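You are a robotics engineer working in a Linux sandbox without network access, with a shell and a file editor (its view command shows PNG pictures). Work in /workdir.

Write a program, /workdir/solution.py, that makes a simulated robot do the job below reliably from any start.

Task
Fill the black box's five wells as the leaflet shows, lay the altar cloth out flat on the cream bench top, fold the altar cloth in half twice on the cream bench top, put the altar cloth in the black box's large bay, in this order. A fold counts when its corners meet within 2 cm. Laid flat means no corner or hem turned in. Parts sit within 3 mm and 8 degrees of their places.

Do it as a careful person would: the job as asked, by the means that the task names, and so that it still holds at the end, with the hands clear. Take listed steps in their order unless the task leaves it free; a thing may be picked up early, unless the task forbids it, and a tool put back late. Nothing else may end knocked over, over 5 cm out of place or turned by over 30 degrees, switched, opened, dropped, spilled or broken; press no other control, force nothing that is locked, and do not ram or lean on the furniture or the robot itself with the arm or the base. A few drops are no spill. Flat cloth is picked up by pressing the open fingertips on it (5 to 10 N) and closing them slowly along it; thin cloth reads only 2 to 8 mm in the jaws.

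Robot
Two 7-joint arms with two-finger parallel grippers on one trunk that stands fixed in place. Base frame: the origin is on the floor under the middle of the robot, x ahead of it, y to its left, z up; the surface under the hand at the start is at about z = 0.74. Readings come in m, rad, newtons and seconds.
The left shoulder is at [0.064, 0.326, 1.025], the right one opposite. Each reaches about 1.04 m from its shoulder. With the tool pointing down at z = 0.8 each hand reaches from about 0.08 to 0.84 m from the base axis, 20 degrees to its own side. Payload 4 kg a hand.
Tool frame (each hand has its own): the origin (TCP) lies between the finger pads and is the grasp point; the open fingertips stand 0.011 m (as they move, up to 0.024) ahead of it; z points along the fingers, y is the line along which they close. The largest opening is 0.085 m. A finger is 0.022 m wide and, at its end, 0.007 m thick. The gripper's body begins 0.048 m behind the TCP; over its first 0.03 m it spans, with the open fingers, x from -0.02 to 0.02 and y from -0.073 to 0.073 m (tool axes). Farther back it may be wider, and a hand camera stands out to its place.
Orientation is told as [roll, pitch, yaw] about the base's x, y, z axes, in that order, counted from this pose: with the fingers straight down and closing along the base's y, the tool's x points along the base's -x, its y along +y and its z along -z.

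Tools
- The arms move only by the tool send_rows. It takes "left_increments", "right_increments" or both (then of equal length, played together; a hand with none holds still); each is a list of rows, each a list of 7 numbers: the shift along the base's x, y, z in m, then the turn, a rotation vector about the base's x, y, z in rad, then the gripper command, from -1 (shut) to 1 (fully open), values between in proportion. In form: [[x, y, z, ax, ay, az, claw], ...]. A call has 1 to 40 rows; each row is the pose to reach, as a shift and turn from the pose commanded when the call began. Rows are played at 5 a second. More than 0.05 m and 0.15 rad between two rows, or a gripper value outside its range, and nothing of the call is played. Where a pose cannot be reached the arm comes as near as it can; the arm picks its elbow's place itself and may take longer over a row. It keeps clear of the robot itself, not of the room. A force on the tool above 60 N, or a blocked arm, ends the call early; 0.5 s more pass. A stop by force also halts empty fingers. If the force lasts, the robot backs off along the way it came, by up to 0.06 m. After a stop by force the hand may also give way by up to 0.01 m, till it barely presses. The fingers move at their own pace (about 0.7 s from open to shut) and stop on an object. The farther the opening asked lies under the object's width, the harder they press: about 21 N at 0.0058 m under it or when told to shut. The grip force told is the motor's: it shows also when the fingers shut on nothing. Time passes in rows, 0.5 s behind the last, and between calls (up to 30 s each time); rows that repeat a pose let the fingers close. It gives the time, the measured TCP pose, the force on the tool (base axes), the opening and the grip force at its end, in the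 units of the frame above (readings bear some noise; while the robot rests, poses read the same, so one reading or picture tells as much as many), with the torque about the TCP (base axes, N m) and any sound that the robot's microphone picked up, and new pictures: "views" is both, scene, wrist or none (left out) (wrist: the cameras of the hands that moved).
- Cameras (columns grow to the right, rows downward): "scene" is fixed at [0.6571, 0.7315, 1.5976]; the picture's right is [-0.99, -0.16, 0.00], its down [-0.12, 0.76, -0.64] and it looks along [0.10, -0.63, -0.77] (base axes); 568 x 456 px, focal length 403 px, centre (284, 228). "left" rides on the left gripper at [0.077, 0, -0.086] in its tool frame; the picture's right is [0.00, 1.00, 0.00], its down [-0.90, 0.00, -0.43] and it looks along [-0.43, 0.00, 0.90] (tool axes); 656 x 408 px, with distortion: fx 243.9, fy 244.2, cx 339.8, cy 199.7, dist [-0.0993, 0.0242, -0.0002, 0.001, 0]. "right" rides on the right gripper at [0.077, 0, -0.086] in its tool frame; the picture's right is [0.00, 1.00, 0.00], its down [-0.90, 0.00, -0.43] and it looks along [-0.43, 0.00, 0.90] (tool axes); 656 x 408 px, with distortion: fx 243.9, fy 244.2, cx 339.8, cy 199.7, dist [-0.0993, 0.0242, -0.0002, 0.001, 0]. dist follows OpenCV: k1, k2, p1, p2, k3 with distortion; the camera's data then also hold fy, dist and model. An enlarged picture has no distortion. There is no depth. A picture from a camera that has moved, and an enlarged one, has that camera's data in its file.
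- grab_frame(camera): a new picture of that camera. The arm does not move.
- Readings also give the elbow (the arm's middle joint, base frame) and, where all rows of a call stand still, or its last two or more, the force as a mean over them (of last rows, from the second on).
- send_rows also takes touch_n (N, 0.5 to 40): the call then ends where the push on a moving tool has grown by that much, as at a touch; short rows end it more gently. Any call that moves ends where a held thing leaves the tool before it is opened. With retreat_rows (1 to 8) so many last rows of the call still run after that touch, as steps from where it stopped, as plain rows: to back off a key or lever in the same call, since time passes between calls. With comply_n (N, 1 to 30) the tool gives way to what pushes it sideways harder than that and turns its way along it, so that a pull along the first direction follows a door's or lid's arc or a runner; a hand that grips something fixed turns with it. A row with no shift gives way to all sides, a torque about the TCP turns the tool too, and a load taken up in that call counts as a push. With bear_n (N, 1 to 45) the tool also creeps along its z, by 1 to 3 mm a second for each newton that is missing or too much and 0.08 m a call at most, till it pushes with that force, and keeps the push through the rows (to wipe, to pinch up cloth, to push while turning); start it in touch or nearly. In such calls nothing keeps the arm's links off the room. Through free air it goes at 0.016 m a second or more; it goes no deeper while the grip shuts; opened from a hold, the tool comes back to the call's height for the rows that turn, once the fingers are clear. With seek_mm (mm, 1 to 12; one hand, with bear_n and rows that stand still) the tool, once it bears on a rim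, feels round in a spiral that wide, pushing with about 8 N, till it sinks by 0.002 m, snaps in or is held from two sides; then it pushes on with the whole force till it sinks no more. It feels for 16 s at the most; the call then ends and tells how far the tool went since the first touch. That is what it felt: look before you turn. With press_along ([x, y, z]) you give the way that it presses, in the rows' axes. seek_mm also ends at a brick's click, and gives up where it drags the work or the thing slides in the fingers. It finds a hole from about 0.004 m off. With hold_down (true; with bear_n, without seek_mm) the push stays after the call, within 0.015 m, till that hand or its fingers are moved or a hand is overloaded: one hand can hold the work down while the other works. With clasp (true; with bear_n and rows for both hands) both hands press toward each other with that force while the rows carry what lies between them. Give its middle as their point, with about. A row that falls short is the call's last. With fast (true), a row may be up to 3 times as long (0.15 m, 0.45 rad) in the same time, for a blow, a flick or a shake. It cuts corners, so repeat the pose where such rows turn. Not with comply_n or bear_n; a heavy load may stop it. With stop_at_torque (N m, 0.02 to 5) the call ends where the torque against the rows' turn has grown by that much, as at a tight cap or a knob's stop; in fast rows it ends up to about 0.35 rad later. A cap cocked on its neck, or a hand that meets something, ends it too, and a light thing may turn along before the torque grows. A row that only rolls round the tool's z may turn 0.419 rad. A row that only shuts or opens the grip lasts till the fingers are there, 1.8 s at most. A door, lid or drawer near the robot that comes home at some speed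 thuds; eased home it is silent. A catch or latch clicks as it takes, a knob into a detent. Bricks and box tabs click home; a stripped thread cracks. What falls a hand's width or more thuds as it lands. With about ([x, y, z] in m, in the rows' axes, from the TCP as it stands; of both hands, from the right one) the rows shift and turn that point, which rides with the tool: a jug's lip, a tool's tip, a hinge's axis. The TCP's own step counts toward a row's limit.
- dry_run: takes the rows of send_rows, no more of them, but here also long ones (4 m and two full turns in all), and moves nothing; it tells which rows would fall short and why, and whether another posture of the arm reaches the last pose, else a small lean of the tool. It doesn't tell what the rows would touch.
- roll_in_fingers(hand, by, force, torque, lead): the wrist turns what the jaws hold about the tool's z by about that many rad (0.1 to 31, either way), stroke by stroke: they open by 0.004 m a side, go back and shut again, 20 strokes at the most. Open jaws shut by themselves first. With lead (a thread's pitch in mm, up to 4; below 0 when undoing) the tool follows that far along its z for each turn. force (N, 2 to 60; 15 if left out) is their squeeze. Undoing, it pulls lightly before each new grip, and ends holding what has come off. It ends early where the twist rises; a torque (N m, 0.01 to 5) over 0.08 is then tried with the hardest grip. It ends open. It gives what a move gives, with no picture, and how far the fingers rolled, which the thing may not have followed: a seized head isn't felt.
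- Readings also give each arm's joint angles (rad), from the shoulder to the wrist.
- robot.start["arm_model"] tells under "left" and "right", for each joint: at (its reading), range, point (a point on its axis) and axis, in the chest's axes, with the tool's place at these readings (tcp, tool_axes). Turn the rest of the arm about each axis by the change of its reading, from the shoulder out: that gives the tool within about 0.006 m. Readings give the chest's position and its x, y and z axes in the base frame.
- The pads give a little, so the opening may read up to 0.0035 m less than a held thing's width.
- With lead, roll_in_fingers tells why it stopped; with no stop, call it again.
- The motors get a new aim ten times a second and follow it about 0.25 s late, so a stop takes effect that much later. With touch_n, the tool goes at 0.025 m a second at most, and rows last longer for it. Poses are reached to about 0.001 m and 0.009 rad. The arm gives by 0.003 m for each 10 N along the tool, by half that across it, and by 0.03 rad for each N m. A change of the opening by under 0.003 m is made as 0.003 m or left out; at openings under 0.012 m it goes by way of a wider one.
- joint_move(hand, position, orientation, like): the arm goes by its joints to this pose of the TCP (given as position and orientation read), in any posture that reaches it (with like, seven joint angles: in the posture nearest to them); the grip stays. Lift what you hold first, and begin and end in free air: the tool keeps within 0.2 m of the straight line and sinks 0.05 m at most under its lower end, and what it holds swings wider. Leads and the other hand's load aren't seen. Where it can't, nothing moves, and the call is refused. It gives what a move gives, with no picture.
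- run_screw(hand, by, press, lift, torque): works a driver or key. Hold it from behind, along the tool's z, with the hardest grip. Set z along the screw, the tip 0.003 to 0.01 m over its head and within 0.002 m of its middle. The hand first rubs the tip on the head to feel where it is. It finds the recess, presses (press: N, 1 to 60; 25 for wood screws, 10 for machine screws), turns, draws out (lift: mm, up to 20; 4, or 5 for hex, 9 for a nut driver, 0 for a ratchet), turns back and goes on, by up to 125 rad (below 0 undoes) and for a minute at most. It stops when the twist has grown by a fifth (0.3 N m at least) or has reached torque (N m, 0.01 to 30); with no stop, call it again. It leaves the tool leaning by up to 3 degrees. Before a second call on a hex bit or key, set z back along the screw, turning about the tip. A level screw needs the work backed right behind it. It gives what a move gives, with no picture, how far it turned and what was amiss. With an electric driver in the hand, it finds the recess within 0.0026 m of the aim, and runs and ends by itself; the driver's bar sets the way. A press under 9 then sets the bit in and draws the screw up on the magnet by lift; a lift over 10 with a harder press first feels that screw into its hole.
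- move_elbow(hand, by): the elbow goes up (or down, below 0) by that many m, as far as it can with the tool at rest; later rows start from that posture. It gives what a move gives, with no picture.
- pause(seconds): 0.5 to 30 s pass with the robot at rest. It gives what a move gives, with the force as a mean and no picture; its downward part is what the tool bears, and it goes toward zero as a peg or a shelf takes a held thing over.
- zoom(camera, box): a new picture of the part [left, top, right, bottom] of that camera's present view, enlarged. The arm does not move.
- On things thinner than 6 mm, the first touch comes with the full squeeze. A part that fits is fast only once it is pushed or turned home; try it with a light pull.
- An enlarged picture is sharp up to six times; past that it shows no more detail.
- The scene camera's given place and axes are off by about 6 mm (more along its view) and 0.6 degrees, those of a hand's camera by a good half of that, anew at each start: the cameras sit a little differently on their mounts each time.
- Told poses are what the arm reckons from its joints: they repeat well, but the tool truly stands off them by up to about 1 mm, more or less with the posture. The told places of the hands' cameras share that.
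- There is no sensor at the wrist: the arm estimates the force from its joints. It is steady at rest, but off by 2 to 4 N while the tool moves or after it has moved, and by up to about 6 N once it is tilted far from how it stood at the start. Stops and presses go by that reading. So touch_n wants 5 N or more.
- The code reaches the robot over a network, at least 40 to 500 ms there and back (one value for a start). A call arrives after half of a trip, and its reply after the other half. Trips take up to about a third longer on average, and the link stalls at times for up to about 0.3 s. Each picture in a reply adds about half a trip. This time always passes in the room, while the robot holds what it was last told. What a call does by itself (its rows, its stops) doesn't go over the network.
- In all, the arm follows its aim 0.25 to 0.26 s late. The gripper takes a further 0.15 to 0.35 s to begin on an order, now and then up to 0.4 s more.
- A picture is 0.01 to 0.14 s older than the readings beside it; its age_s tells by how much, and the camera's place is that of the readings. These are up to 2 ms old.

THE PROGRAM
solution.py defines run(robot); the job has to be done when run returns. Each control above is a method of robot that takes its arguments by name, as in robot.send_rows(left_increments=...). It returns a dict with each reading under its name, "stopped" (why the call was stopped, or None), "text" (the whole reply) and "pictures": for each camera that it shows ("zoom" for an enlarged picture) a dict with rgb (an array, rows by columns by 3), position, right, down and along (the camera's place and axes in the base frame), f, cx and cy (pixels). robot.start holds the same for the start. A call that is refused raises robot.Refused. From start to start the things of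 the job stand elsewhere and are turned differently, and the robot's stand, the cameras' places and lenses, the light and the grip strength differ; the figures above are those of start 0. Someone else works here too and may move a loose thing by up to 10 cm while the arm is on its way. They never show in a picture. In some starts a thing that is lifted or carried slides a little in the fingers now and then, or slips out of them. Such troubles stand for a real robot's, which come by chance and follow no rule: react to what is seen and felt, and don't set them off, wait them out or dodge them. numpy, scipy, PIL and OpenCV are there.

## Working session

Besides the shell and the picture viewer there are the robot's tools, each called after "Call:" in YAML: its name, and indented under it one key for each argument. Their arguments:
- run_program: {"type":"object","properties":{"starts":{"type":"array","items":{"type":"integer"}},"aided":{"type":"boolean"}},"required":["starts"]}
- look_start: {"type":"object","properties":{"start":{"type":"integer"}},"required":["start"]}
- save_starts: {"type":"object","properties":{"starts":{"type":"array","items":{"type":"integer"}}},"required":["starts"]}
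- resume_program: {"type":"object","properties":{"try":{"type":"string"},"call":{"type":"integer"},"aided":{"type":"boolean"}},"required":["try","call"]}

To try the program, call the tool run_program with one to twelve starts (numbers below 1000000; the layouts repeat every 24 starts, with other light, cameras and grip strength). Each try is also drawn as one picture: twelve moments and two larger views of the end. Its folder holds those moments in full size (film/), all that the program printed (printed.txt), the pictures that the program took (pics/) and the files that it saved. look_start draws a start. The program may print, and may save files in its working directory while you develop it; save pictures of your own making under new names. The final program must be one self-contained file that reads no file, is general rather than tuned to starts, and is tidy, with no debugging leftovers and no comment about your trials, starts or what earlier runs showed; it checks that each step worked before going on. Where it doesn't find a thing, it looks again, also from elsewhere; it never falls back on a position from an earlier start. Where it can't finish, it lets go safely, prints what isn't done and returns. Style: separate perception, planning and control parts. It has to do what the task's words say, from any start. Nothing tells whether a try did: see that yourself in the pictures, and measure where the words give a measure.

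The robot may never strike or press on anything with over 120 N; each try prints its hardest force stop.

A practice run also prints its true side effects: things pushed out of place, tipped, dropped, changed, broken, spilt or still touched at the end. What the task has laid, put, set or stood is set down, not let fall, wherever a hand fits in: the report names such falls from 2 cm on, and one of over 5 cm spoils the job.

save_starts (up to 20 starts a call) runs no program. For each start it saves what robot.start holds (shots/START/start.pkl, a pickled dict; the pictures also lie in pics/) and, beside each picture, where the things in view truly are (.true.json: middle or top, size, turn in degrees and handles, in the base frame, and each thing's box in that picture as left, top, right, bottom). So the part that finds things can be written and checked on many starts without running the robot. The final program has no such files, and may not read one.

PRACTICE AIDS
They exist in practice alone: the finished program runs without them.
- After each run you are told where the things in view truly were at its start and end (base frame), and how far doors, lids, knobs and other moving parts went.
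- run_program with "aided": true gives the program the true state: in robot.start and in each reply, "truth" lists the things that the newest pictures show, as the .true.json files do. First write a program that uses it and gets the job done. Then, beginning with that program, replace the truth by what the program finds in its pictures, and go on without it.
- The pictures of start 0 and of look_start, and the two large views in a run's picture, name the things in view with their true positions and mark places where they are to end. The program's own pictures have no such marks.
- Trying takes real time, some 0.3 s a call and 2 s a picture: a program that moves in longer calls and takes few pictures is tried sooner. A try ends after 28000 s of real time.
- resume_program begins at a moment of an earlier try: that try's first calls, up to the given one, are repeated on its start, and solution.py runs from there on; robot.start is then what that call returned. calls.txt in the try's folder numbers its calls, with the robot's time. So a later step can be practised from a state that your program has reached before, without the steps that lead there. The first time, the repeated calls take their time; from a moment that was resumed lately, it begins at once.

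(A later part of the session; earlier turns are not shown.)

```bash
cd /workdir; cat src/h_wells.py; cat src/d_view.py
```

```text
# ======================================================================================
# Control: filling the wells
# ======================================================================================

class Wells:
    """Finds the box and the parts and seats these, with the hand that is nearer to the box."""

    def __init__(self, arms, eyes, bench):
        self.arms, self.eyes, self.bench = arms, eyes, bench
        self.hand, self.box, self.overview = "right", None, None
        self.poses, self.seated = {}, set()

    # ---- looking

    def lookouts(self):
        """Pictures of the bench top from one place after another, the box's surroundings first."""
        lefts = (-0.3, 0.0, -0.55, 0.3, 0.55)
        if self.box:
            lefts = self.bench.local(self.box.origin)[1] + np.array([0.0, 0.2, -0.25, 0.45])
        for ahead, left in itertools.product((0.17, 0.08), lefts):
            target = self.bench.point(ahead, left, BENCH_Z)
            hand = self.hand if self.box else nearer_hand(target)
            facings = (self.bench.yaw, bearing(target - SHOULDER[hand]))
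            pose = viewpoint(hand, target, 0.4, facings, ahead=0.2)
            if pose:
                self.hand = hand
                self.arms.travel(hand, *pose, OVER_PARTS, FULL_OPEN)
                self.overview = self.eyes.look(hand, rebalance=True)
                yield self.overview

    def prepare(self):
        """Find the box, calibrate the camera on its stars and note where the parts are."""
        for view in self.lookouts():
            found = find_box(view)
            if found and self.calibrate(view, *found):
                self.note(self.eyes.view(self.hand, view.picture))
                return
        raise Failed("the box was not found")

    def calibrate(self, view, box, stars):
        sightings = [(view.picture, stars)]
        for swing in (1.2, -1.2):
            facings = [self.bench.yaw + swing * share for share in (1, 0.8, 0.6, 0.4, 0)]
            pose = viewpoint(self.hand, box.origin, 0.24, facings, ahead=0.1)
            if pose:
                self.arms.travel(self.hand, *pose, OVER_PARTS)
                view = self.eyes.look(self.hand)
                sightings += [(view.picture, found[1]) for found in [find_box(view)] if found]
        mount, misfit = fit_mount(sightings, box)
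        log("calib", len(sightings), mount, misfit)  # DEV
        if len(sightings) < 3 or misfit > 0.0005:
            return False
        self.eyes.mount[self.hand] = mount
        return self.note_box(self.eyes.view(self.hand, view.picture))

    def note_box(self, view):
        found = find_box(view)
        if found:
            self.box and span(self.box.origin, found[0].origin) > 0.002 and log("BOX MOVED", self.box, found[0])  # DEV
            self.box = found[0]
        return bool(found)

    def find_box_again(self):
        """A new picture that shows the box."""
        for view in self.lookouts():
            if self.note_box(view):
                return view
        raise Failed("the box was not found")

    def sightings(self, view, part, near, allowed=0.0012):
        """The likely poses of the part on the bench's front half, the best first."""
        allowed += 0.7 * view.pixel_size(at_height(near, BENCH_Z + 0.04))
        return [pose for pose in find_part(view, part, near, self.box)
                if pose.misfit < allowed and -0.01 < self.bench.local(pose.along(0.03))[0] < 0.4
                and not any(span(pose.foot, well_of(self.box, other)) < 0.012 for other in self.seated)]

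    def note(self, view):
        """Note where the picture shows the parts that are still to be seated."""
        middle = view.on_level(view.centre, BENCH_Z)
        for part in set(PARTS) - self.seated:
            for pose in self.sightings(view, part, middle)[:1]:
                self.poses[part] = pose
        log("noted", {p.name[:4]: (q.foot[:2].round(3).tolist(), q.upright, round(q.misfit, 4)) for p, q in self.poses.items()})  # DEV

    def obstacles(self, but=None):
        poses = {**self.poses, **{part: Pose(well_of(self.box, part), np.eye(3)) for part in self.seated}}
        return obstacle_points(self.box, {part: pose for part, pose in poses.items() if part != but})

    def leads(self, part):
        if part in self.poses:
            yield self.poses.pop(part)
        for view in self.lookouts():
            self.note_box(view)
            self.note(view)
            self.poses.pop(part, None)
            yield from self.sightings(view, part, view.on_level(view.centre, BENCH_Z))[:3]

    def locate(self, part):
        """The part's pose, as seen from close by just now."""
        for lead in self.leads(part):
            for _ in range(3):
                pose = self.inspect_standing(part, lead) if lead.upright else self.inspect_fallen(part, lead)
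                log("inspect", part.name, lead.foot, lead.upright, "->", pose and (pose.foot.round(4).tolist(), pose.axes[:, 2].round(2).tolist(), round(pose.misfit, 5)), tell(self.arms, part))  # DEV
                if pose and pose.upright == lead.upright and span(pose.along(0.03), lead.along(0.03)) < 0.012:
                    return pose
                lead = pose or self.second_guess(part, lead)
                if not lead:
                    break
        raise Failed(f"the {part.name} was not found")

    def second_guess(self, part, lead):
        """Where else the part may be, by a new picture: at the same place the other way up, or elsewhere."""
        view = self.eyes.look(self.hand)
        self.note_box(view)
        poses = [pose for pose in self.sightings(view, part, lead.foot, allowed=0.004)
                 if pose.upright != lead.upright and span(pose.along(0.03), lead.along(0.03)) < 0.05]
        poses += [pose for pose in self.sightings(view, part, lead.foot) if span(pose.foot, lead.foot) > 0.012]
        return min(poses, key=lambda pose: pose.misfit - 0.001 * (pose.upright != lead.upright), default=None)

    def inspect_standing(self, part, lead):
        grasp = plan_standing_grasp(self.hand, self.box, part, lead, self.obstacles(part))
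        if not grasp:
            return None
        hover = at_height(grasp.at, lead.foot[2] + 0.122) - 0.012 * unit(at_height(grasp.axes[:, 0], 0))
        self.arms.travel(self.hand, hover, grasp.axes, max(hover[2], OVER_PARTS - 0.01), 0.06)
        view = self.eyes.close_up(self.hand, lead.along(part.height), 0.035)
        poses = find_part(view, part, lead.foot, self.box, fallen=False)
        return poses[0] if poses and poses[0].misfit < 0.0007 else None

    def inspect_fallen(self, part, lead):
        middle, views = lead.along(part.height / 2), []
        outward = bearing(middle - SHOULDER[self.hand])
        above = viewpoint(self.hand, middle, 0.24, (outward,), ahead=0.1)
        for shift in (0.09, -0.09, 0.0) if above else ():
            at = above[0] + shift * heading(outward + PI / 2)
            if spare_reach(self.hand, at, above[1]) > 0:
                self.arms.travel(self.hand, at, above[1], OVER_PARTS, FULL_OPEN)
                views.insert(0, self.eyes.close_up(self.hand, middle, 0.06))
        pose = find_fallen(views, part, middle, self.box)
        return pose if pose and abs(pose.axes[2, 2]) < 0.8 else None

    # ---- handling

    def holds(self, part):
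        return self.arms.opening(self.hand) > part.width - 0.008

    def take(self, part, pose, grasp):
        """Shut the fingers on the part. Returns its pose in the tool's frame, or None with the hand back up."""
        arms, hand = self.arms, self.hand
        top = max(pose.along(part.height)[2], pose.foot[2] + part.width / 2, BOX_TOP)
        above = at_height(grasp.at, top + 0.027)
        arms.travel(hand, above, grasp.axes, max(above[2], min(arms.place(hand)[2], OVER_PARTS - 0.015)), grasp.opening)
        arms.go(hand, Step(grasp.at, grasp.axes), touch_n=8)
        log("take", arms.place(hand) - grasp.at, "room", grasp.room)  # DEV
        if np.linalg.norm(arms.place(hand) - grasp.at) < 0.007:
            arms.go(hand, Step(opening=0.0))
            log("grip", arms.opening(hand))  # DEV
            if abs(arms.opening(hand) - (grasp.opening - JAW_PLAY)) < 0.007:
                held = pose.held_at(arms.place(hand), arms.axes(hand))
                held.foot[1] -= held.along(part.height / 2)[1]
                return held
        self.let_go(grasp.opening)
        return None

    def let_go(self, opening, back=0.0):
        arms, hand = self.arms, self.hand
        clear = arms.place(hand) - back * unit(at_height(arms.axes(hand)[:, 0], 0) + 1e-6) + 0.3 * back * UP
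        arms.go(hand, Step(opening=opening), Step(), Step(), Step(clear), Step(at_height(clear, OVER_PARTS)))

    def put_on_bench(self, part, held, upright):
        """Stand the held part on a free spot, or lay it there so that it can be stood up."""
        arms, hand = self.arms, self.hand
        opening = min(FULL_OPEN, arms.opening(hand) + JAW_PLAY + 0.004)
        grid = self.bench.grid(np.arange(0.09, 0.25, 0.03), np.arange(-0.6, 0.6, 0.03), BENCH_Z).reshape(-1, 3)
        spots = [spot for spot in grid if is_bare(self.overview, spot)]
        goal = plan_set_down(hand, self.box, part, held, held.carried_to(arms.place(hand), arms.axes(hand)),
                             upright, spots, self.obstacles(part))
        if not goal:
            raise Failed(f"there is no free spot for the {part.name}")
        at, axes = goal
        log("put on bench", upright, at, axes[:, 2])  # DEV
        arms.travel(hand, at + SLIDE_ROOM * UP, axes, OVER_PARTS + SLIDE_ROOM)
        if self.holds(part):
            arms.go(hand, Step(at - 0.015 * UP, axes), touch_n=7)
            log("touch", arms.place(hand) - at, arms.reading["right_joint angles"], tell(arms, part))  # DEV
            self.poses[part] = held.carried_to(at_height(arms.place(hand), at[2]), arms.axes(hand))
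        self.let_go(opening, back=0.05 if axes[2, 2] > -0.6 else 0.0)
        arms.reset_posture(hand, *rest_pose(hand))

    def stand_up(self, part, pose):
        grasp = plan_lying_grasp(self.hand, part, pose, self.obstacles(part))
        if not grasp:
            raise Failed(f"the {part.name} lies out of reach")
        held = self.take(part, pose, grasp)
        if held:
            self.put_on_bench(part, held, upright=grasp.raises)

    def carry(self, part, held, axes, spot, rise=0.0, then=()):
        """Bring the held part's foot over the spot, high enough to go on over the spots `then`."""
        arms, hand = self.arms, self.hand
        route = [arms.place(hand) + arms.axes(hand) @ held.foot, spot, *then]
        at = at_height(spot, carry_lift(route, self.obstacles(part)) + rise) - axes @ held.foot
        arms.travel(hand, at, axes, at[2])
        self.holds(part) or log("LOST", arms.place(hand))  # DEV
        return self.holds(part)

    def lower(self, held, axes, spot, rim):
        """Lower the held part until it touches, and tell how far above the spot its foot then is."""
        arms, hand = self.arms, self.hand
        home = spot - axes @ held.foot
        over = home + UP * (rim - spot[2] + SLIDE_ROOM)
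        if arms.go(hand, Step(at_height(home, arms.place(hand)[2]), axes), Step(over)):
            arms.settle(hand, over, axes)
            arms.go(hand, Step(home - 0.006 * UP, axes), touch_n=7)
        return arms.place(hand)[2] - home[2]

    def seat(self, part, held):
        """Carry the held part to its well and lower it in. True if it has gone to the bottom."""
        arms, hand = self.arms, self.hand
        lean = np.arccos(-arms.axes(hand)[2, 2])

        def seating_axes():
            return tool(seating_facing(hand, self.box, part, lean) or self.box.yaw + PI / 2, lean)

        for attempt in range(3):
            near_end = -np.sign(seating_axes()[:, 0] @ heading(self.box.yaw + PI / 2))
            for inward, rise in ((0.0, 0.0), (0.06, 0.08), (0.13, 0.15)):
                before = self.box.point(WELL_ROW, part.well + 0.04 * near_end, 0)
                if not self.carry(part, held, seating_axes(), self.box.point(WELL_ROW - inward, 0.09 * near_end, 0),
                                  rise, [before]):
                    return False
                if self.note_box(self.eyes.look(hand)):
                    break
            axes = seating_axes()
            if attempt:
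                floor, before = self.box.point(0.04, 0, EMBLEM_Z), self.box.point(0.08, part.well, 0)
                self.carry(part, held, axes, floor)
                held.foot = held.foot - axes.T @ UP * self.lower(held, axes, floor, EMBLEM_Z)
                log("gauged", held.foot, tell(arms, part))  # DEV
                self.carry(part, held, axes, before, 0.02)
            short = self.lower(held, axes, well_of(self.box, part), BOX_TOP)
            log("insert", attempt, short, arms.force(hand), tell(arms, part))  # DEV
            if attempt and 0.006 < short < 0.024 and self.holds(part):
                level = arms.place(hand)[2]
                arms.go(hand, Step(rows=2), bear_n=9, seek_mm=4, press_along=[0, 0, -1])
                short += arms.place(hand)[2] - level
                log("seek", short, tell(arms, part))  # DEV
            if not self.holds(part):
                return False
            if -0.005 < short < 0.006:
                self.let_go(part.width + JAW_PLAY)
                return True
        self.put_on_bench(part, held, upright=True)
        return False

    def is_seated(self, part):
        view = self.eyes.look(self.hand)
        self.note_box(view)
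        return shows_in_well(view, self.box, part)

    def place(self, part):
        for _ in range(8):
            pose = self.locate(part)
            if not pose.upright:
                self.stand_up(part, pose)
                continue
            grasp = plan_standing_grasp(self.hand, self.box, part, pose, self.obstacles(part))
            held = grasp and self.take(part, pose, grasp)
            if held and self.seat(part, held) and self.is_seated(part):
                self.seated.add(part)
                log("SEATED", part.name, well_of(self.box, part), tell(self.arms, part))  # DEV
                return
        raise Failed(f"the {part.name} would not go into its well")

    def check(self, view):
        """Note which parts the picture shows in their wells."""
        self.seated = {part for part in PARTS if shows_in_well(view, self.box, part)}
        log("check", [p.name for p in self.seated])  # DEV

    def fill(self):
        self.prepare()
        for _ in range(3):
            for part in PARTS:
                if part not in self.seated:
                    self.place(part)
            self.check(self.find_box_again())
            if len(self.seated) == len(PARTS):
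                return
        raise Failed("the parts do not stay in their wells")

# ======================================================================================
# Perception: pictures and cameras
# ======================================================================================

# Colours as bounds on (log red/green, log blue/green, brightness), all relative to the bench top.
COLOURS = {
    "bench": ((-0.07, 0.07), (-0.09, 0.09), (0.55, 9)),
    "ground": ((-0.09, 0.12), (-0.16, 0.14), (0.3, 9)),
    "dark": ((-0.3, 0.3), (-0.2, 0.45), (0, 0.4)),
    "cap": ((-0.3, 0.15), (0.04, 0.4), (0, 0.42)),
    "red": ((0.55, 9), (-0.5, 0.5), (0.12, 9)),
    "yellow": ((-0.2, 0.26), (-9, -0.62), (0.18, 9)),
    "green": ((-9, -0.14), (-0.6, 0.1), (0.12, 9)),
    "cork": ((0.16, 0.5), (-1.2, -0.34), (0.18, 9)),
    "pink": ((0.09, 0.5), (-0.04, 0.3), (0.25, 9)),
    "blue": ((-9, -0.03), (0.42, 9), (0.15, 9)),
    "print": ((0.1, 0.9), (-9, 9), (0.12, 9)),
    "purple": ((0.12, 0.9), (0.4, 9), (0.12, 9)),
}


def bench_colour(rgb):
    """The colour of the lit bench top in a picture that shows much of it."""
    rgb = np.asarray(rgb)[::4, ::4].reshape(-1, 3).astype(float)
    red, green, blue = rgb.T
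    pale = rgb[(blue > 0.6 * red) & (blue < 0.99 * red) & (green > 0.8 * red) & (green > 90)]
    if len(pale) < 200:
        return np.array([215.0, 205.0, 180.0])
    return np.median(pale[pale[:, 1] >= np.percentile(pale[:, 1], 55)], axis=0)


def shades(rgb, white):
    logs = np.log((rgb.astype(np.float32) + 4) / (white + 4).astype(np.float32))
    return logs[..., 0] - logs[..., 1], logs[..., 2] - logs[..., 1], np.exp(logs.max(-1))


def coloured(shade, *names):
    return np.any([np.all([(low < part) & (part < high) for part, (low, high) in zip(shade, COLOURS[name])], 0)
                   for name in names], 0)


def disc(radius):
    return cv2.getStructuringElement(cv2.MORPH_ELLIPSE, (2 * int(radius) + 1,) * 2)


def tidied(mask, specks, holes):
    """The mask without specks and holes up to these radii."""
    mask = cv2.morphologyEx(mask.astype(np.uint8), cv2.MORPH_OPEN, disc(specks))
    return cv2.morphologyEx(mask, cv2.MORPH_CLOSE, disc(holes)) > 0


def blobs(mask, least=1):
    """The mask's connected pieces as arrays of (column, row), the largest first."""
    count, labels, stats, _ = cv2.connectedComponentsWithStats(mask.astype(np.uint8))
    pieces = []
    for label in sorted(range(1, count), key=lambda k: -stats[k, 4]):
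        left, top, width, height, area = stats[label]
        if area >= least:
            pieces.append(np.argwhere(labels[top:top + height, left:left + width] == label)[:, ::-1] + [left, top])
    return pieces


class View:
    """A picture with its camera. `mount` corrects the told pose: a shift and a turn in camera axes."""

    def __init__(self, picture, mount=np.zeros(6), white=None):
        self.picture, self.white = picture, white
        self.rgb = np.asarray(picture["rgb"])
        told = Rotation.from_matrix(np.column_stack([picture[k] for k in ("right", "down", "along")])).as_matrix()
        self.origin = np.array(picture["position"], float) + told @ mount[:3]
        self.axes = told @ turn(mount[3:])
        self.focal = np.array([picture["f"], picture.get("fy", picture["f"])], float)
        self.centre = np.array([picture["cx"], picture["cy"]], float) - 0.5
        self.dist = np.array(picture.get("dist", np.zeros(5)), float)
        self.size = np.array(self.rgb.shape[1::-1])

    def project(self, points):
        local = (np.asarray(points, float) - self.origin) @ self.axes
        flat = local[..., :2] / np.maximum(local[..., 2:], 1e-3)
        x, y = flat[..., 0], flat[..., 1]
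        k1, k2, p1, p2, k3 = self.dist
        r2 = np.minimum(x * x + y * y, 4.0)
        gain = 1 + r2 * (k1 + r2 * (k2 + r2 * k3))
        bent = np.stack([x * gain + 2 * p1 * x * y + p2 * (r2 + 2 * x * x),
                         y * gain + 2 * p2 * x * y + p1 * (r2 + 2 * y * y)], -1)
        return bent * self.focal + self.centre

    def rays(self, pixels):
        pixels = np.asarray(pixels, float)
        bent = ((pixels - self.centre) / self.focal).reshape(-1, 1, 2)
        flat = cv2.undistortPointsIter(bent, np.eye(3), self.dist, None, None, (cv2.TERM_CRITERIA_COUNT, 20, 0))
        rays = np.c_[flat[:, 0], np.ones(len(flat))] @ self.axes.T
        return (rays / np.linalg.norm(rays, axis=1, keepdims=True)).reshape(*pixels.shape[:-1], 3)

    def on_level(self, pixels, z):
        """Where the pixels' rays meet the level plane at height z."""
        rays = self.rays(pixels)
        return self.origin + rays * (z - self.origin[2]) / np.minimum(rays[..., 2:], -1e-3)

    def inside(self, pixels, margin=2):
        return np.all((pixels >= margin) & (pixels <= self.size - 1 - margin), axis=-1)

    def sample(self, image, pixels):
        """The image's values at these pixels, which come as a two-dimensional array of them."""
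        pixels = pixels.astype(np.float32)
        return cv2.remap(image, pixels[..., 0], pixels[..., 1], cv2.INTER_LINEAR)

    def pixel_size(self, point):
        return float((point - self.origin) @ self.axes[:, 2]) / self.focal[0]

    def shade(self):
        return shades(cv2.GaussianBlur(self.rgb.astype(np.float32), (0, 0), 0.8), self.white)

    def mask(self, *names):
        return coloured(self.shade, *names)
```

```bash
cd /workdir; ls runs | tail -20; cat dev/o.sh; dev/o.sh 072 0 230 | head -70
```

```text
056_start3
057_start3
058_start3
059_start3
060_start3
061_start3
062_start3
063_start3
064_start3
065_start3
066_start3
067_start3
068_start3
069_start3
070_start3
071_start3
072_start3
073_start8
074_start8
075_start8
#!/bin/bash
# o.sh RUN [from-line]: print the log
cd /workdir; f=$(ls -d runs/$1* | tail -1); sed 's/np.float64//g; s/array//g' $f/printed.txt | tail -n +${2:-1} | cut -c1-${3:-260}
[201.3] edge Frame(origin=([0.54, 0.  , 0.  ]), yaw=(0.0)) Frame(origin=([0.53959963, 0.00291655, 0.        ]), yaw=(0.005404974470026387))
[204.3] survey [0.7206, 0.145, 0.742] area 0.9783 sure 1.0
[204.3]  open 1.0 top 0.749 (0.566 0.305 0.741) (0.564 -0.010 0.741) (0.874 -0.014 0.741) (0.882 0.297 0.741) 01:315 02:443 03:316 12:310 13:442 23:311
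[204.3] flat? True [0.3156, 0.3125, 0.3154, 0.3168] 0.0062 [([0.878, 0.297], -2.37, (0.91)), ([0.566, 0.303], -0.8, (0.99)), ([0.565, -0.01], 0.77, (0.51)), ([0.874, -0.011], 2.35, (0.65))]
[204.3] fold 1 {'right': ([0.7225, 0.0115], 1.56, (0.35)), 'left': ([0.7258, 0.274], -1.58, (0.35))} Frame(origin=([0.57559911, 0.00311113, 0.74      ]), yaw=(0.005404974470026387))
[209.1] lies on 362 [0.0018, 0.0032, 0.0059]
[221.0] pinch {'right': [0.002, 0.0009, 0.0031, 0.0023, (9.3)], 'left': [0.0007, -0.0002, 0.0023, 0.0027, (9.1)]}
[222.3] eased [0.0023, 0.0027]
[222.3]  open 0.86 top 0.766 (0.588 0.302 0.741) (0.598 -0.010 0.741) (0.860 -0.015 0.741) (0.861 0.300 0.741) 01:312 02:418 03:273 12:262 13:407 23:315
[224.8] hang open 0.1 top 0.929 (0.769 0.164 0.770) (0.775 -0.147 0.771) (0.788 -0.147 0.771) (0.789 0.160 0.771) 01:311 02:312 03:20 12:13 13:307 23:307
[228.8] laid open 0.49 top 0.766 (0.710 0.164 0.743) (0.713 -0.150 0.748) (0.713 -0.154 0.750) (0.714 0.159 0.744) 01:314 02:318 03:6 12:4 13:309 23:313
[232.0] released open 0.52 top 0.751 (0.709 0.164 0.743) (0.714 -0.149 0.748) (0.713 -0.153 0.751) (0.713 0.159 0.744) 01:313 02:317 03:6 12:5 13:308 23:312
[236.6] survey [0.638, 0.0039, 0.745] area 0.4888 sure 1.0
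[236.6]  open 0.52 top 0.751 (0.709 0.164 0.743) (0.714 -0.149 0.748) (0.713 -0.153 0.751) (0.713 0.159 0.744) 01:313 02:317 03:6 12:5 13:308 23:312
[236.6] neat? [0.3086, 0.1574, 0.3167, 0.1596] 0.0046 [[0.5525, 0.1577], [0.562, -0.1507], [0.7194, -0.1536], [0.712, 0.1631]]
[236.6] carry second_fold None [[0.0137, 0.1548], [0.0216, -0.1538], [0.1789, -0.1575], [0.1733, 0.1592]]
[249.9] slid left [0.0003, 0.0008, -0.0073] [-0.4, -0.4, 4.8]
[251.0] slid open 0.51 top 0.751 (0.519 0.083 0.733) (0.827 0.077 0.748) (0.831 0.077 0.751) (0.523 0.086 0.740) 01:308 02:313 03:9 12:5 13:304 23:308
[255.0] survey [0.6756, 0.005, 0.745] area 0.4778 sure 0.8272
[255.0]  open 0.51 top 0.751 (0.519 0.083 0.733) (0.827 0.077 0.748) (0.831 0.077 0.751) (0.523 0.086 0.740) 01:308 02:313 03:9 12:5 13:304 23:308
[255.0] fit [0.6738, 0.0047, -0.0106] [0.0017, 0.0027, 0.0034]
[255.0] carry second_fold left [[-0.0224, -0.0771], [0.2862, -0.0792], [0.2949, 0.078], [-0.0218, 0.0825]]
[266.6] flap left 0.0023 [0.7, -1.2, 3.6] [0.935, 1.045, -0.124, 2.054, 2.096, 1.068, -1.461]
[266.6]  open 0.51 top 0.762 (0.514 0.081 0.745) (0.827 0.077 0.748) (0.831 0.077 0.751) (0.518 0.083 0.745) 01:313 02:317 03:4 12:5 13:309 23:313
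[269.6] lifted True 0.0023 [0.257, 0.958, -0.728, 1.072, 0.85, 1.129, 0.578]
[269.6]  open 0.3 top 0.894 (0.620 0.052 0.876) (0.827 0.077 0.748) (0.831 0.077 0.751) (0.626 0.064 0.875) 01:245 02:247 03:13 12:5 13:238 23:240
[272.5] laid True 0.0023 [-0.8, -2.0, 2.5] [0.321, 1.264, -0.611, 0.73, 0.932, 0.988, 0.705]
[272.5]  open 0.27 top 0.784 (0.754 0.068 0.774) (0.827 0.077 0.748) (0.831 0.077 0.751) (0.805 0.080 0.777) 01:78 02:81 03:52 12:5 13:37 23:37
[280.0] left open 0.26 top 0.757 (0.826 0.082 0.748) (0.828 0.079 0.744) (0.831 0.078 0.747) (0.828 0.083 0.747) 01:5 02:6 03:2 12:4 13:5 23:6
[283.1] survey [0.7524, 0.0045, 0.748] area 0.2434 sure 1.0
[283.1]  open 0.26 top 0.757 (0.826 0.082 0.748) (0.828 0.079 0.744) (0.831 0.078 0.747) (0.828 0.083 0.747) 01:5 02:6 03:2 12:4 13:5 23:6
[283.1] neat? [0.1573, 0.1603, 0.1556, 0.1568] 0.0034 [[0.8298, 0.0836], [0.6726, 0.084], [0.6762, -0.0763], [0.8318, -0.0731]]
[286.1] carry stow None [[0.2907, 0.0791], [0.1334, 0.0804], [0.1362, -0.0799], [0.2918, -0.0776]]
[300.4] slid left [0.0005, 0.0002, -0.0053] [0.1, 0.0, 7.1]
[301.4] slid open 0.27 top 0.756 (0.503 0.000 0.735) (0.507 0.006 0.726) (0.504 0.007 0.727) (0.501 0.001 0.733) 01:12 02:11 03:3 12:3 13:10 23:9
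[305.0] survey [0.6095, 0.0061, 0.748] area 0.2421 sure 0.8046
[305.0]  open 0.27 top 0.756 (0.503 0.000 0.735) (0.507 0.006 0.726) (0.504 0.007 0.727) (0.501 0.001 0.733) 01:12 02:11 03:3 12:3 13:10 23:9
[305.0] fit [0.609, 0.006, 0.0386] [0.0013, 0.0025, 0.004]
[305.0] carry stow right [[-0.041, -0.0006], [0.0719, -0.11], [0.1805, 0.0079], [0.0663, 0.1136]]
[315.9] flap right 0.0047 [5.4, -0.7, 6.9] [1.157, 1.04, 0.175, 2.066, 2.149, 0.866, -1.628]
[315.9]  open 0.27 top 0.771 (0.505 0.001 0.771) (0.507 0.006 0.765) (0.504 0.008 0.768) (0.503 0.002 0.770) 01:8 02:8 03:2 12:5 13:8 23:6
[323.2] lifted True 0.0043 [-0.269, 1.058, -0.81, 0.527, 0.433, 1.347, 2.215]
[323.2]  open 0.11 top 1.01 (0.811 -0.313 1.010) (0.808 -0.311 1.005) (0.805 -0.308 1.008) (0.810 -0.314 1.010) 01:6 02:8 03:1 12:5 13:6 23:8
[323.2] BOX MOVED Frame(origin=([ 0.77116989, -0.34955731,  0.745     ]), yaw=(-1.6188468179189386)) Frame(origin=([ 0.77215218, -0.35132392,  0.745     ]), yaw=(-1.620838337025734))
[323.2] box seen Frame(origin=([ 0.77215218, -0.35132392,  0.745     ]), yaw=(-1.620838337025734))
[328.0] laid True 0.0043 [2.2, 0.3, 2.2] [-0.525, 1.11, -0.74, 1.164, 0.543, 0.862, 2.178]
[328.0]  open 0.24 top 0.803 (0.726 -0.394 0.802) (0.722 -0.392 0.798) (0.719 -0.389 0.800) (0.724 -0.395 0.803) 01:6 02:9 03:2 12:5 13:6 23:8
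[337.4] left open 0.27 top 0.76 (0.697 -0.419 0.752) (0.690 -0.421 0.748) (0.690 -0.420 0.749) (0.695 -0.421 0.750) 01:8 02:8 03:3 12:1 13:5 23:5
[340.3] survey [0.7743, -0.3502, 0.753] area 0.247 sure 0.0
[340.3]  open 0.27 top 0.76 (0.697 -0.419 0.752) (0.690 -0.421 0.748) (0.690 -0.420 0.749) (0.695 -0.421 0.750) 01:8 02:8 03:3 12:1 13:5 23:5
[340.3] neat? [0.1586, 0.1625, 0.1586, 0.1625] 0.0052 [[0.6878, -0.425], [0.8459, -0.4384], [0.8596, -0.2764], [0.7016, -0.263]]
[340.3] DONE
[340.3] end open 0.27 top 0.76 (0.697 -0.419 0.752) (0.690 -0.421 0.748) (0.690 -0.420 0.749) (0.695 -0.421 0.750) 01:8 02:8 03:3 12:1 13:5 23:5
[340.3] cpu 3.441 real 544.4811
```

```bash
cd /workdir; dev/o.sh 073 0 230 | grep -n "" | sed -n '/fold 1/,$p' | tail -50; cat dev/e56.py; cat dev/full.py
```

```text
139:[435.6] fold 1 {'right': ([0.6791, -0.0975], 1.59, (0.35)), 'left': ([0.6748, 0.1635], -1.55, (0.35))} Frame(origin=([0.52427823, 0.05896448, 0.74      ]), yaw=(-0.001975361021049031))
140:[441.5] lies on 356 [0.0022, 0.0054, 0.0073]
141:[454.5] pinch {'right': [-0.0001, 0.002, 0.0023, 0.0024, (9.0)], 'left': [0.002, 0.0001, 0.0025, 0.0024, (8.0)]}
142:[455.9] eased [0.0024, 0.0024]
143:[455.9]  open 0.87 top 0.765 (0.541 0.193 0.741) (0.545 -0.118 0.741) (0.813 -0.120 0.747) (0.810 0.192 0.741) 01:311 02:415 03:269 12:268 13:408 23:312
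144:[459.0] hang open 0.11 top 0.927 (0.710 0.218 0.772) (0.707 -0.091 0.772) (0.732 -0.096 0.773) (0.727 0.212 0.769) 01:309 02:315 03:18 12:26 13:304 23:308
145:[462.6] laid open 0.49 top 0.766 (0.655 0.219 0.746) (0.656 -0.093 0.747) (0.659 -0.098 0.751) (0.663 0.214 0.745) 01:312 02:317 03:9 12:7 13:307 23:312
146:[465.9] released open 0.51 top 0.757 (0.655 0.219 0.746) (0.656 -0.093 0.747) (0.659 -0.097 0.751) (0.663 0.214 0.745) 01:312 02:316 03:9 12:6 13:307 23:311
147:[469.9] survey [0.5855, 0.0602, 0.745] area 0.4874 sure 1.0
148:[469.9]  open 0.51 top 0.757 (0.655 0.219 0.746) (0.656 -0.093 0.747) (0.659 -0.097 0.751) (0.663 0.214 0.745) 01:312 02:316 03:9 12:6 13:307 23:311
149:[469.9] neat? [0.312, 0.1548, 0.3194, 0.1563] 0.0052 [[0.5071, 0.2171], [0.5056, -0.0949], [0.6603, -0.1006], [0.6634, 0.2188]]
150:[469.9] carry second_fold None [[0.0185, 0.2181], [0.0177, -0.0939], [0.1723, -0.0993], [0.1748, 0.2201]]
151:[484.0] slid left [0.0005, -0.0004, -0.0071] [-0.8, -0.8, 3.9]
152:[485.2] slid open 0.51 top 0.757 (0.781 -0.007 0.746) (0.473 -0.014 0.738) (0.467 -0.018 0.738) (0.776 -0.016 0.746) 01:308 02:314 03:10 12:7 13:303 23:309
153:[490.2] survey [0.6249, 0.0597, 0.745] area 0.4819 sure 0.8137
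154:[490.2]  open 0.51 top 0.757 (0.781 -0.007 0.746) (0.473 -0.014 0.738) (0.467 -0.018 0.738) (0.776 -0.016 0.746) 01:308 02:314 03:10 12:7 13:303 23:309
155:[490.2] fit [0.6196, 0.0596, 0.0246] [0.0007, 0.0016, 0.0101]
156:[490.2] carry second_fold left [[0.2858, 0.1428], [-0.0261, 0.1343], [-0.0269, -0.0204], [0.2925, -0.0133]]
157:[501.8] flap left 0.0032 [-0.8, 0.4, 4.7] [0.855, 1.096, -0.332, 2.244, 2.079, 1.344, -1.573]
158:[501.8]  open 0.53 top 0.759 (0.778 -0.006 0.746) (0.467 -0.014 0.742) (0.459 -0.019 0.747) (0.773 -0.015 0.746) 01:311 02:319 03:10 12:11 13:306 23:314
159:[505.6] lifted True 0.0024 [0.106, 0.834, -0.806, 1.405, 0.915, 1.021, 0.419]
160:[505.6]  open 0.32 top 0.894 (0.778 -0.006 0.746) (0.575 0.043 0.842) (0.577 0.003 0.874) (0.773 -0.015 0.746) 01:230 02:238 03:10 12:51 13:228 23:235
161:[508.2] laid True 0.0024 [-3.6, -0.6, 2.7] [0.166, 1.208, -0.756, 0.911, 0.949, 1.079, 0.691]
162:[508.2]  open 0.26 top 0.782 (0.778 -0.006 0.746) (0.755 -0.006 0.762) (0.766 -0.005 0.777) (0.774 -0.015 0.745) 01:28 02:33 03:10 12:19 13:27 23:34
163:[515.2] left open 0.28 top 0.768 (0.778 -0.006 0.741) (0.765 -0.011 0.746) (0.787 -0.009 0.741) (0.773 -0.015 0.741) 01:15 02:9 03:10 12:23 13:10 23:15
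164:[518.4] survey [0.7032, 0.0617, 0.748] area 0.248 sure 1.0
165:[518.4]  open 0.28 top 0.768 (0.778 -0.006 0.741) (0.765 -0.011 0.746) (0.787 -0.009 0.741) (0.773 -0.015 0.741) 01:15 02:9 03:10 12:23 13:10 23:15
166:[518.4] neat? [0.157, 0.1544, 0.1606, 0.1643] 0.0054 [[0.7878, -0.0133], [0.7782, 0.1435], [0.6238, 0.1392], [0.6237, -0.0214]]
167:[522.0] carry stow None [[0.2996, -0.0117], [0.2897, 0.145], [0.1354, 0.1404], [0.1356, -0.0201]]
168:[537.0] slid left [0.0006, -0.0002, -0.0056] [-0.9, -0.6, 6.7]
169:[538.4] slid open 0.27 top 0.767 (0.456 0.064 0.736) (0.462 0.076 0.744) (0.449 0.061 0.735) (0.455 0.073 0.737) 01:16 02:8 03:9 12:22 13:10 23:14
170:[543.2] survey [0.5571, 0.063, 0.748] area 0.2542 sure 0.7937
171:[543.2]  open 0.27 top 0.767 (0.456 0.064 0.736) (0.462 0.076 0.744) (0.449 0.061 0.735) (0.455 0.073 0.737) 01:16 02:8 03:9 12:22 13:10 23:14
172:[543.2] fit [0.5583, 0.0631, -0.0387] [0.0018, 0.0035, 0.0046]
173:[543.2] carry stow right [[-0.043, 0.0662], [0.0664, -0.0463], [0.1807, 0.0575], [0.0761, 0.1793]]
174:[554.4] flap right 0.0048 [2.9, 1.5, 7.1] [1.459, 1.077, 0.325, 1.892, 1.641, 0.705, -1.374]
175:[554.4]  open 0.26 top 0.771 (0.459 0.065 0.763) (0.461 0.080 0.766) (0.452 0.061 0.771) (0.457 0.074 0.765) 01:15 02:11 03:9 12:22 13:7 23:15
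176:[560.6] lifted True 0.0044 [-0.255, 0.894, -0.684, 0.869, 0.428, 1.093, 1.791]
177:[560.6]  open 0.12 top 1.01 (0.790 -0.282 1.000) (0.786 -0.266 1.001) (0.790 -0.285 1.010) (0.786 -0.273 1.002) 01:17 02:10 03:10 12:21 13:7 23:15
178:[560.6] box seen Frame(origin=([ 0.74187243, -0.30458195,  0.745     ]), yaw=(-1.9150258920959895))
179:[565.3] laid True 0.0044 [0.8, 3.5, 2.0] [-0.391, 0.949, -0.578, 1.461, 0.553, 0.609, 1.674]
180:[565.3]  open 0.25 top 0.801 (0.685 -0.333 0.792) (0.681 -0.316 0.792) (0.686 -0.336 0.801) (0.681 -0.324 0.794) 01:17 02:10 03:10 12:22 13:8 23:15
181:[573.4] left open 0.27 top 0.764 (0.650 -0.347 0.749) (0.657 -0.328 0.751) (0.652 -0.351 0.750) (0.649 -0.342 0.750) 01:20 02:5 03:5 12:24 13:16 23:9
182:[575.5] survey [0.7444, -0.3004, 0.753] area 0.2528 sure 0.0
183:[575.5]  open 0.27 top 0.764 (0.650 -0.347 0.749) (0.657 -0.328 0.751) (0.652 -0.351 0.750) (0.649 -0.342 0.750) 01:20 02:5 03:5 12:24 13:16 23:9
184:[575.5] neat? [0.1644, 0.1661, 0.1644, 0.1661] 0.008 [[0.6406, -0.3502], [0.7946, -0.4078], [0.8527, -0.2522], [0.6988, -0.1947]]
185:[575.5] check ['jade point', 'rose salt jar', 'votive candle', 'incense tube', 'moon oil bottle']
186:The job is done.
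187:[580.0] end open 0.27 top 0.764 (0.650 -0.347 0.749) (0.657 -0.328 0.751) (0.652 -0.351 0.750) (0.649 -0.342 0.750) 01:20 02:5 03:5 12:24 13:16 23:9
188:[580.0] cpu 13.8451 real 1449.5682
DEBUG=True; STOP=0
def run(robot):
    A,E,W,C=boot3(robot); CAP[0]=A.reading['time_s']+85
    try: C.fold_and_stow(); log('DONE')
    except (ZeroDivisionError,Failed) as e: print('stop',e)
    show(A,'end'); log('cpu',_time.process_time(),'real',_time.time()-_T0)
```

```bash
cd /workdir; ls runs/072_start3/pics | grep -v json | tr '\n' ' '; echo; ls runs/073_start8/pics | grep -v json | tail -30 | tr '\n' ' '; grep -n "zoom" runs/073_start8/calls.txt | tail -8; cat dev/grid.py; ls dev tmp | tr '\n' ' '
```

```text
144_zoom.png 146_left.png 146_right.png 147_scene.png 149_right.png 151_right.png 152_zoom.png 155_right.png 162_right.png 163_left.png 165_right.png 166_left.png 170_right.png 171_zoom.png 179_right.png 180_zoom.png 184_left.png 187_left.png 189_left.png 194_right.png 195_zoom.png 197_right.png 205_right.png 206_zoom.png 209_right.png 213_right.png 214_right.png 216_right.png 221_right.png 222_zoom.png 
187_zoom.png 194_right.png 195_zoom.png 197_right.png 203_left.png 215_right.png 216_zoom.png 223_right.png 224_zoom.png 231_right.png 232_zoom.png 234_right.png 236_right.png 237_zoom.png 244_right.png 245_zoom.png 247_right.png 257_right.png 258_zoom.png 266_right.png 267_zoom.png 277_right.png 278_zoom.png 280_right.png 288_right.png 289_zoom.png 294_right.png 300_right.png 301_zoom.png 302_right.png 193:193 412.5 s zoom
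198:198 421.1 s zoom
205:205 436.5 s zoom
217:217 470.6 s zoom
225:225 491.0 s zoom
235:235 519.2 s zoom
245:245 543.9 s zoom
256:256 576.3 s zoom
import sys,cv2,glob,numpy as np,os
# grid.py cols width pattern...   (patterns relative to runs/)
cols=int(sys.argv[1]); W=int(sys.argv[2]); fs=[]
for p in sys.argv[3:]: fs+=sorted(glob.glob('/workdir/runs/'+p+'.png'))
ims=[]
for f in fs:
    im=cv2.imread(f); k=W/im.shape[1]; im=cv2.resize(im,(W,int(im.shape[0]*k)),interpolation=cv2.INTER_AREA if k<1 else cv2.INTER_CUBIC)
    cv2.putText(im,f.split('/')[3].split('start')[-1]+' '+os.path.basename(f)[:-4],(3,14),0,0.45,(0,0,255),1); ims.append(im)
H=max(i.shape[0] for i in ims); out=np.zeros(((len(ims)+cols-1)//cols*H,cols*W,3),np.uint8)
for k,i in enumerate(ims): out[k//cols*H:k//cols*H+i.shape[0],k%cols*W:k%cols*W+W]=i
cv2.imwrite('/workdir/tmp/a.png',out); print(len(fs),out.shape)
dev: L.py an.py b.sh e1.py e10.py e11.py e12.py e13.py e14.py e15.py e16.py e17.py e18.py e19.py e2.py e20.py e21.py e22.py e23.py e24.py e25.py e26.py e3.py e30.py e31.py e32.py e4.py e40.py e41.py e42.py e43.py e44.py e45.py e46.py e47.py e48.py e49.py e5.py e50.py e51.py e52.py e53.py e54.py e55.py e56.py e6.py e7.py e8.py e9.py full.py grid.py last.sh m1.py m10.py m11.py m12.py m13.py m14.py m15.py m16.py m17.py m18.py m19.py m2.py m3.py m4.py m5.py m6.py m7.py m8.py m9.py mont.py o.sh sheet.py t.py x0.py x1.py x2.py  tmp: a.png all.txt mount035.npy p.py sheet0.png sheet1.png sheet2.png sheet3.png src_bak_1400 src_bak_1615 
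```

```bash
cd /workdir; python3 dev/grid.py 2 760 '072_start3/pics/171_zoom' '073_start8/pics/258_zoom' '072_start3/pics/195_zoom' '073_start8/pics/278_zoom' '072_start3/pics/152_zoom' '073_start8/pics/245_zoom'
```

```text
6 (1431, 1520, 3)
```

View /workdir/tmp/a.png

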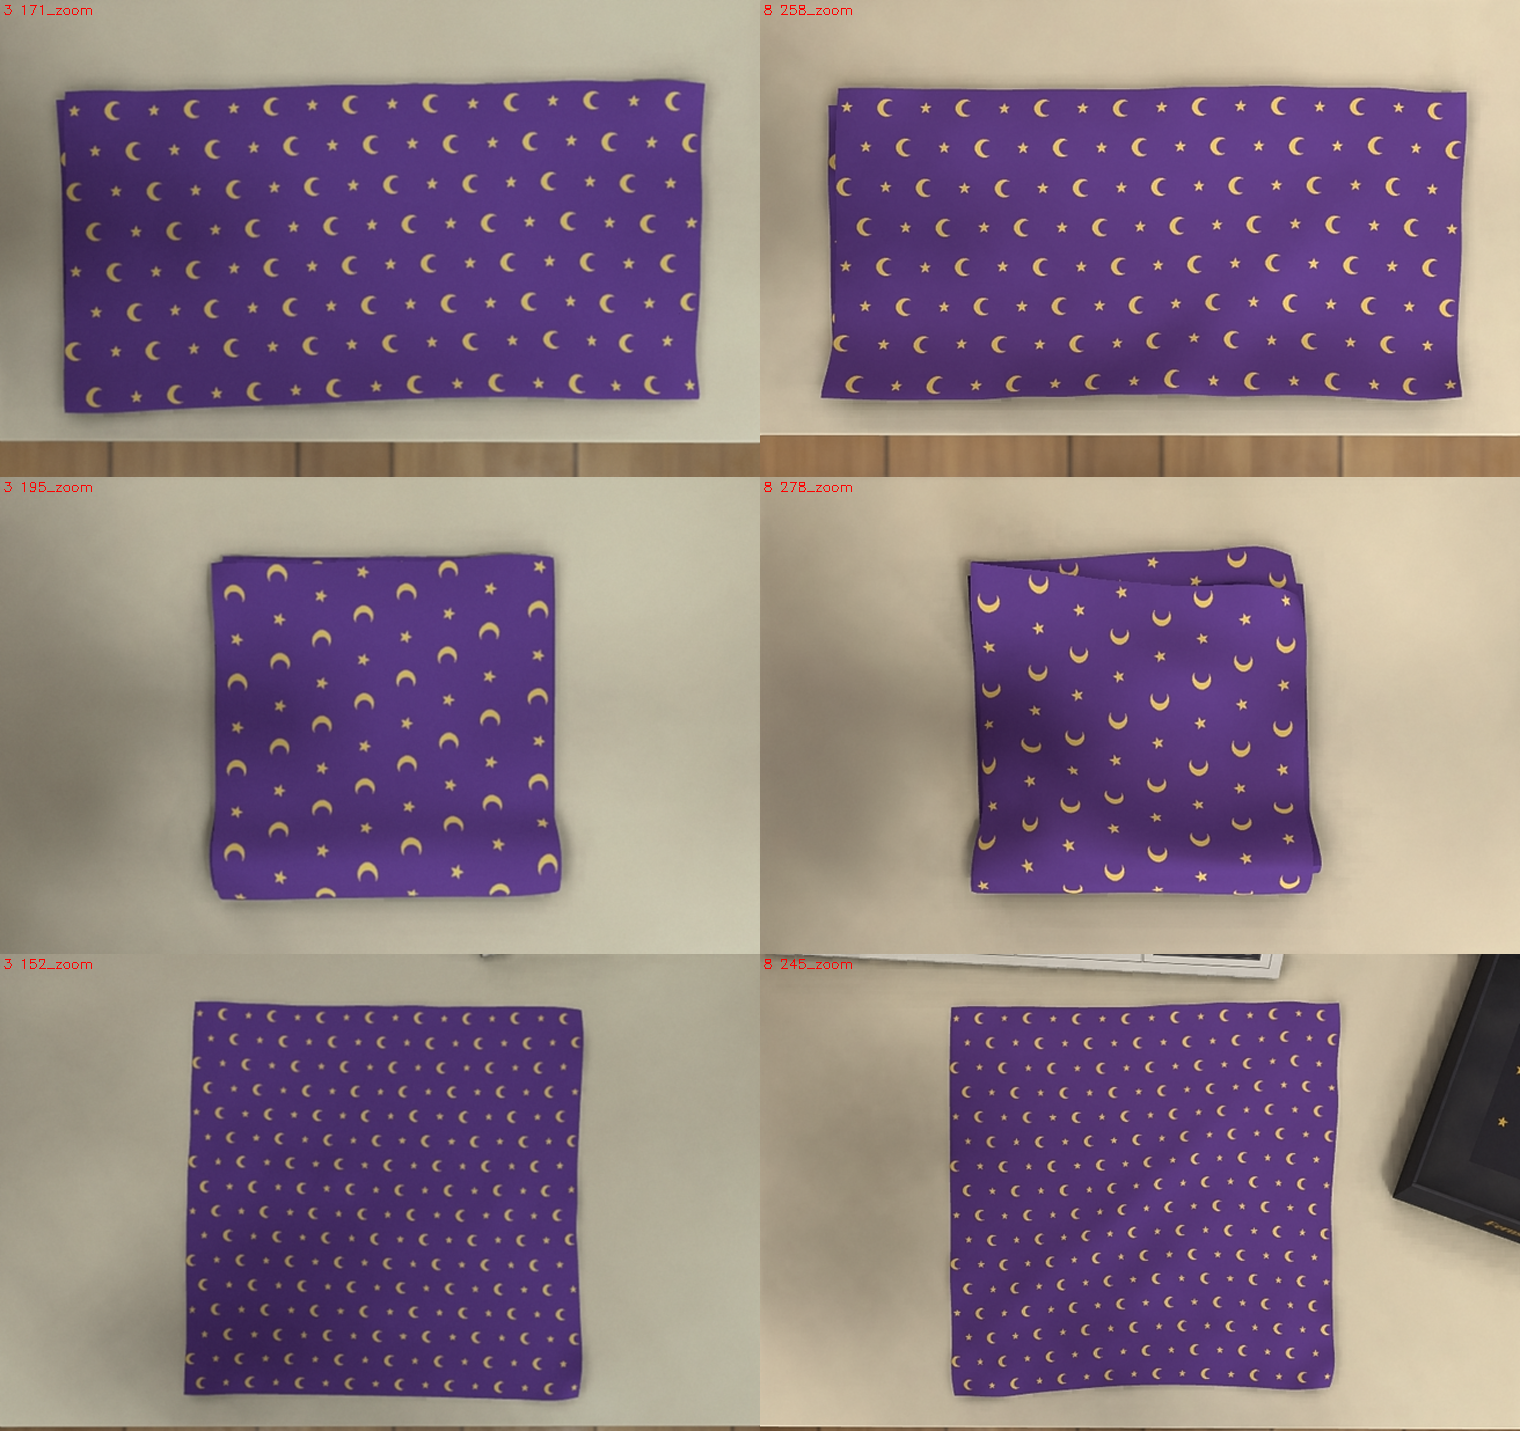

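```bash
cd /workdir; cat dev/L.py; cat dev/m19.py | head -40; grep -l "neat?" runs/*/printed.txt | tr '\n' ' '; for r in 049 050 051 052 053 054 055 056 057 058 059 060 061 062 063 064 065 066 067 068 069 070 071; do echo $r $(ls runs/${r}_*/pics | grep zoom.png | tr '\n' ' '); done
```

```text
import json,glob,os,sys,numpy as np,cv2
def src(*names):
    g={}
    code=''.join(open('/workdir/src/'+n+'.py').read() for n in names)
    exec(compile(code,'src','exec'),g); return g
def load(path):
    p=json.load(open(path+'.json')); p['rgb']=cv2.imread(path+'.png')[...,::-1].copy(); return p
def run(prefix): return sorted(glob.glob('/workdir/runs/%s*'%prefix))[-1]
import sys; sys.path.insert(0,'dev'); from L import *
g=src('a_head','d_view','e_kit','e2_cloth'); g['log']=lambda *a:None; globals().update(g)
M=np.array([0.0026, -0.0038, -0.0004, 0.002, -0.0033, -0.0024])
for f in ('070_start3/pics/200_right','069_start3/pics/200_right','064_start3/pics/193_right'):
    p=load('runs/'+f); v=View(p,M,bench_colour(p['rgb'])); b=find_bench([v]); print(f,v.origin.round(3),b)
    o=find_cloth(v,0.748); print(o.quad().round(4)[:,:2].tolist(),sides_of(o.quad()).round(4),o.sure.mean())
for f in ('063_start3/pics/193_zoom','064_start3/pics/185_zoom','065_start3/pics/186_zoom'):
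    p=load('runs/'+f); v=View(p,np.zeros(6),bench_colour(p['rgb']))
    o=find_cloth(v,0.748); q=o.quad(); print(f,q.round(4)[:,:2].tolist(),sides_of(q).round(4),o.sure.mean(),o.departures(q).max().round(4))
runs/048_start3/printed.txt runs/049_start3/printed.txt runs/056_start3/printed.txt runs/057_start3/printed.txt runs/072_start3/printed.txt runs/073_start8/printed.txt 049 144_zoom.png 150_zoom.png 164_zoom.png
050 165_zoom.png 173_zoom.png 175_zoom.png 178_zoom.png 180_zoom.png 182_zoom.png 184_zoom.png
051 166_zoom.png 174_zoom.png 176_zoom.png 179_zoom.png 181_zoom.png
052 195_zoom.png 206_zoom.png
053 166_zoom.png 174_zoom.png 177_zoom.png 189_zoom.png
054 191_zoom.png 192_zoom.png 194_zoom.png 196_zoom.png 198_zoom.png 200_zoom.png 202_zoom.png 205_zoom.png 207_zoom.png
055 199_zoom.png 201_zoom.png 205_zoom.png
056 166_zoom.png 175_zoom.png 176_zoom.png 188_zoom.png
057 166_zoom.png 176_zoom.png 177_zoom.png 189_zoom.png
058 166_zoom.png 182_zoom.png 184_zoom.png
059 166_zoom.png 182_zoom.png
060 166_zoom.png 177_zoom.png 183_zoom.png
061 166_zoom.png 177_zoom.png 183_zoom.png
062 166_zoom.png 181_zoom.png 183_zoom.png 186_zoom.png
063 166_zoom.png 181_zoom.png 183_zoom.png 186_zoom.png 193_zoom.png
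064 166_zoom.png 185_zoom.png 197_zoom.png 200_zoom.png 202_zoom.png 212_zoom.png
065 166_zoom.png 178_zoom.png 180_zoom.png 186_zoom.png 195_zoom.png 198_zoom.png 209_zoom.png
066 187_zoom.png 203_zoom.png 205_zoom.png 216_zoom.png
067 188_zoom.png
068 188_zoom.png 204_zoom.png 206_zoom.png 217_zoom.png
069 188_zoom.png 204_zoom.png 206_zoom.png 217_zoom.png
070 188_zoom.png 204_zoom.png 206_zoom.png 218_zoom.png
071 188_zoom.png 204_zoom.png 206_zoom.png 217_zoom.png
```

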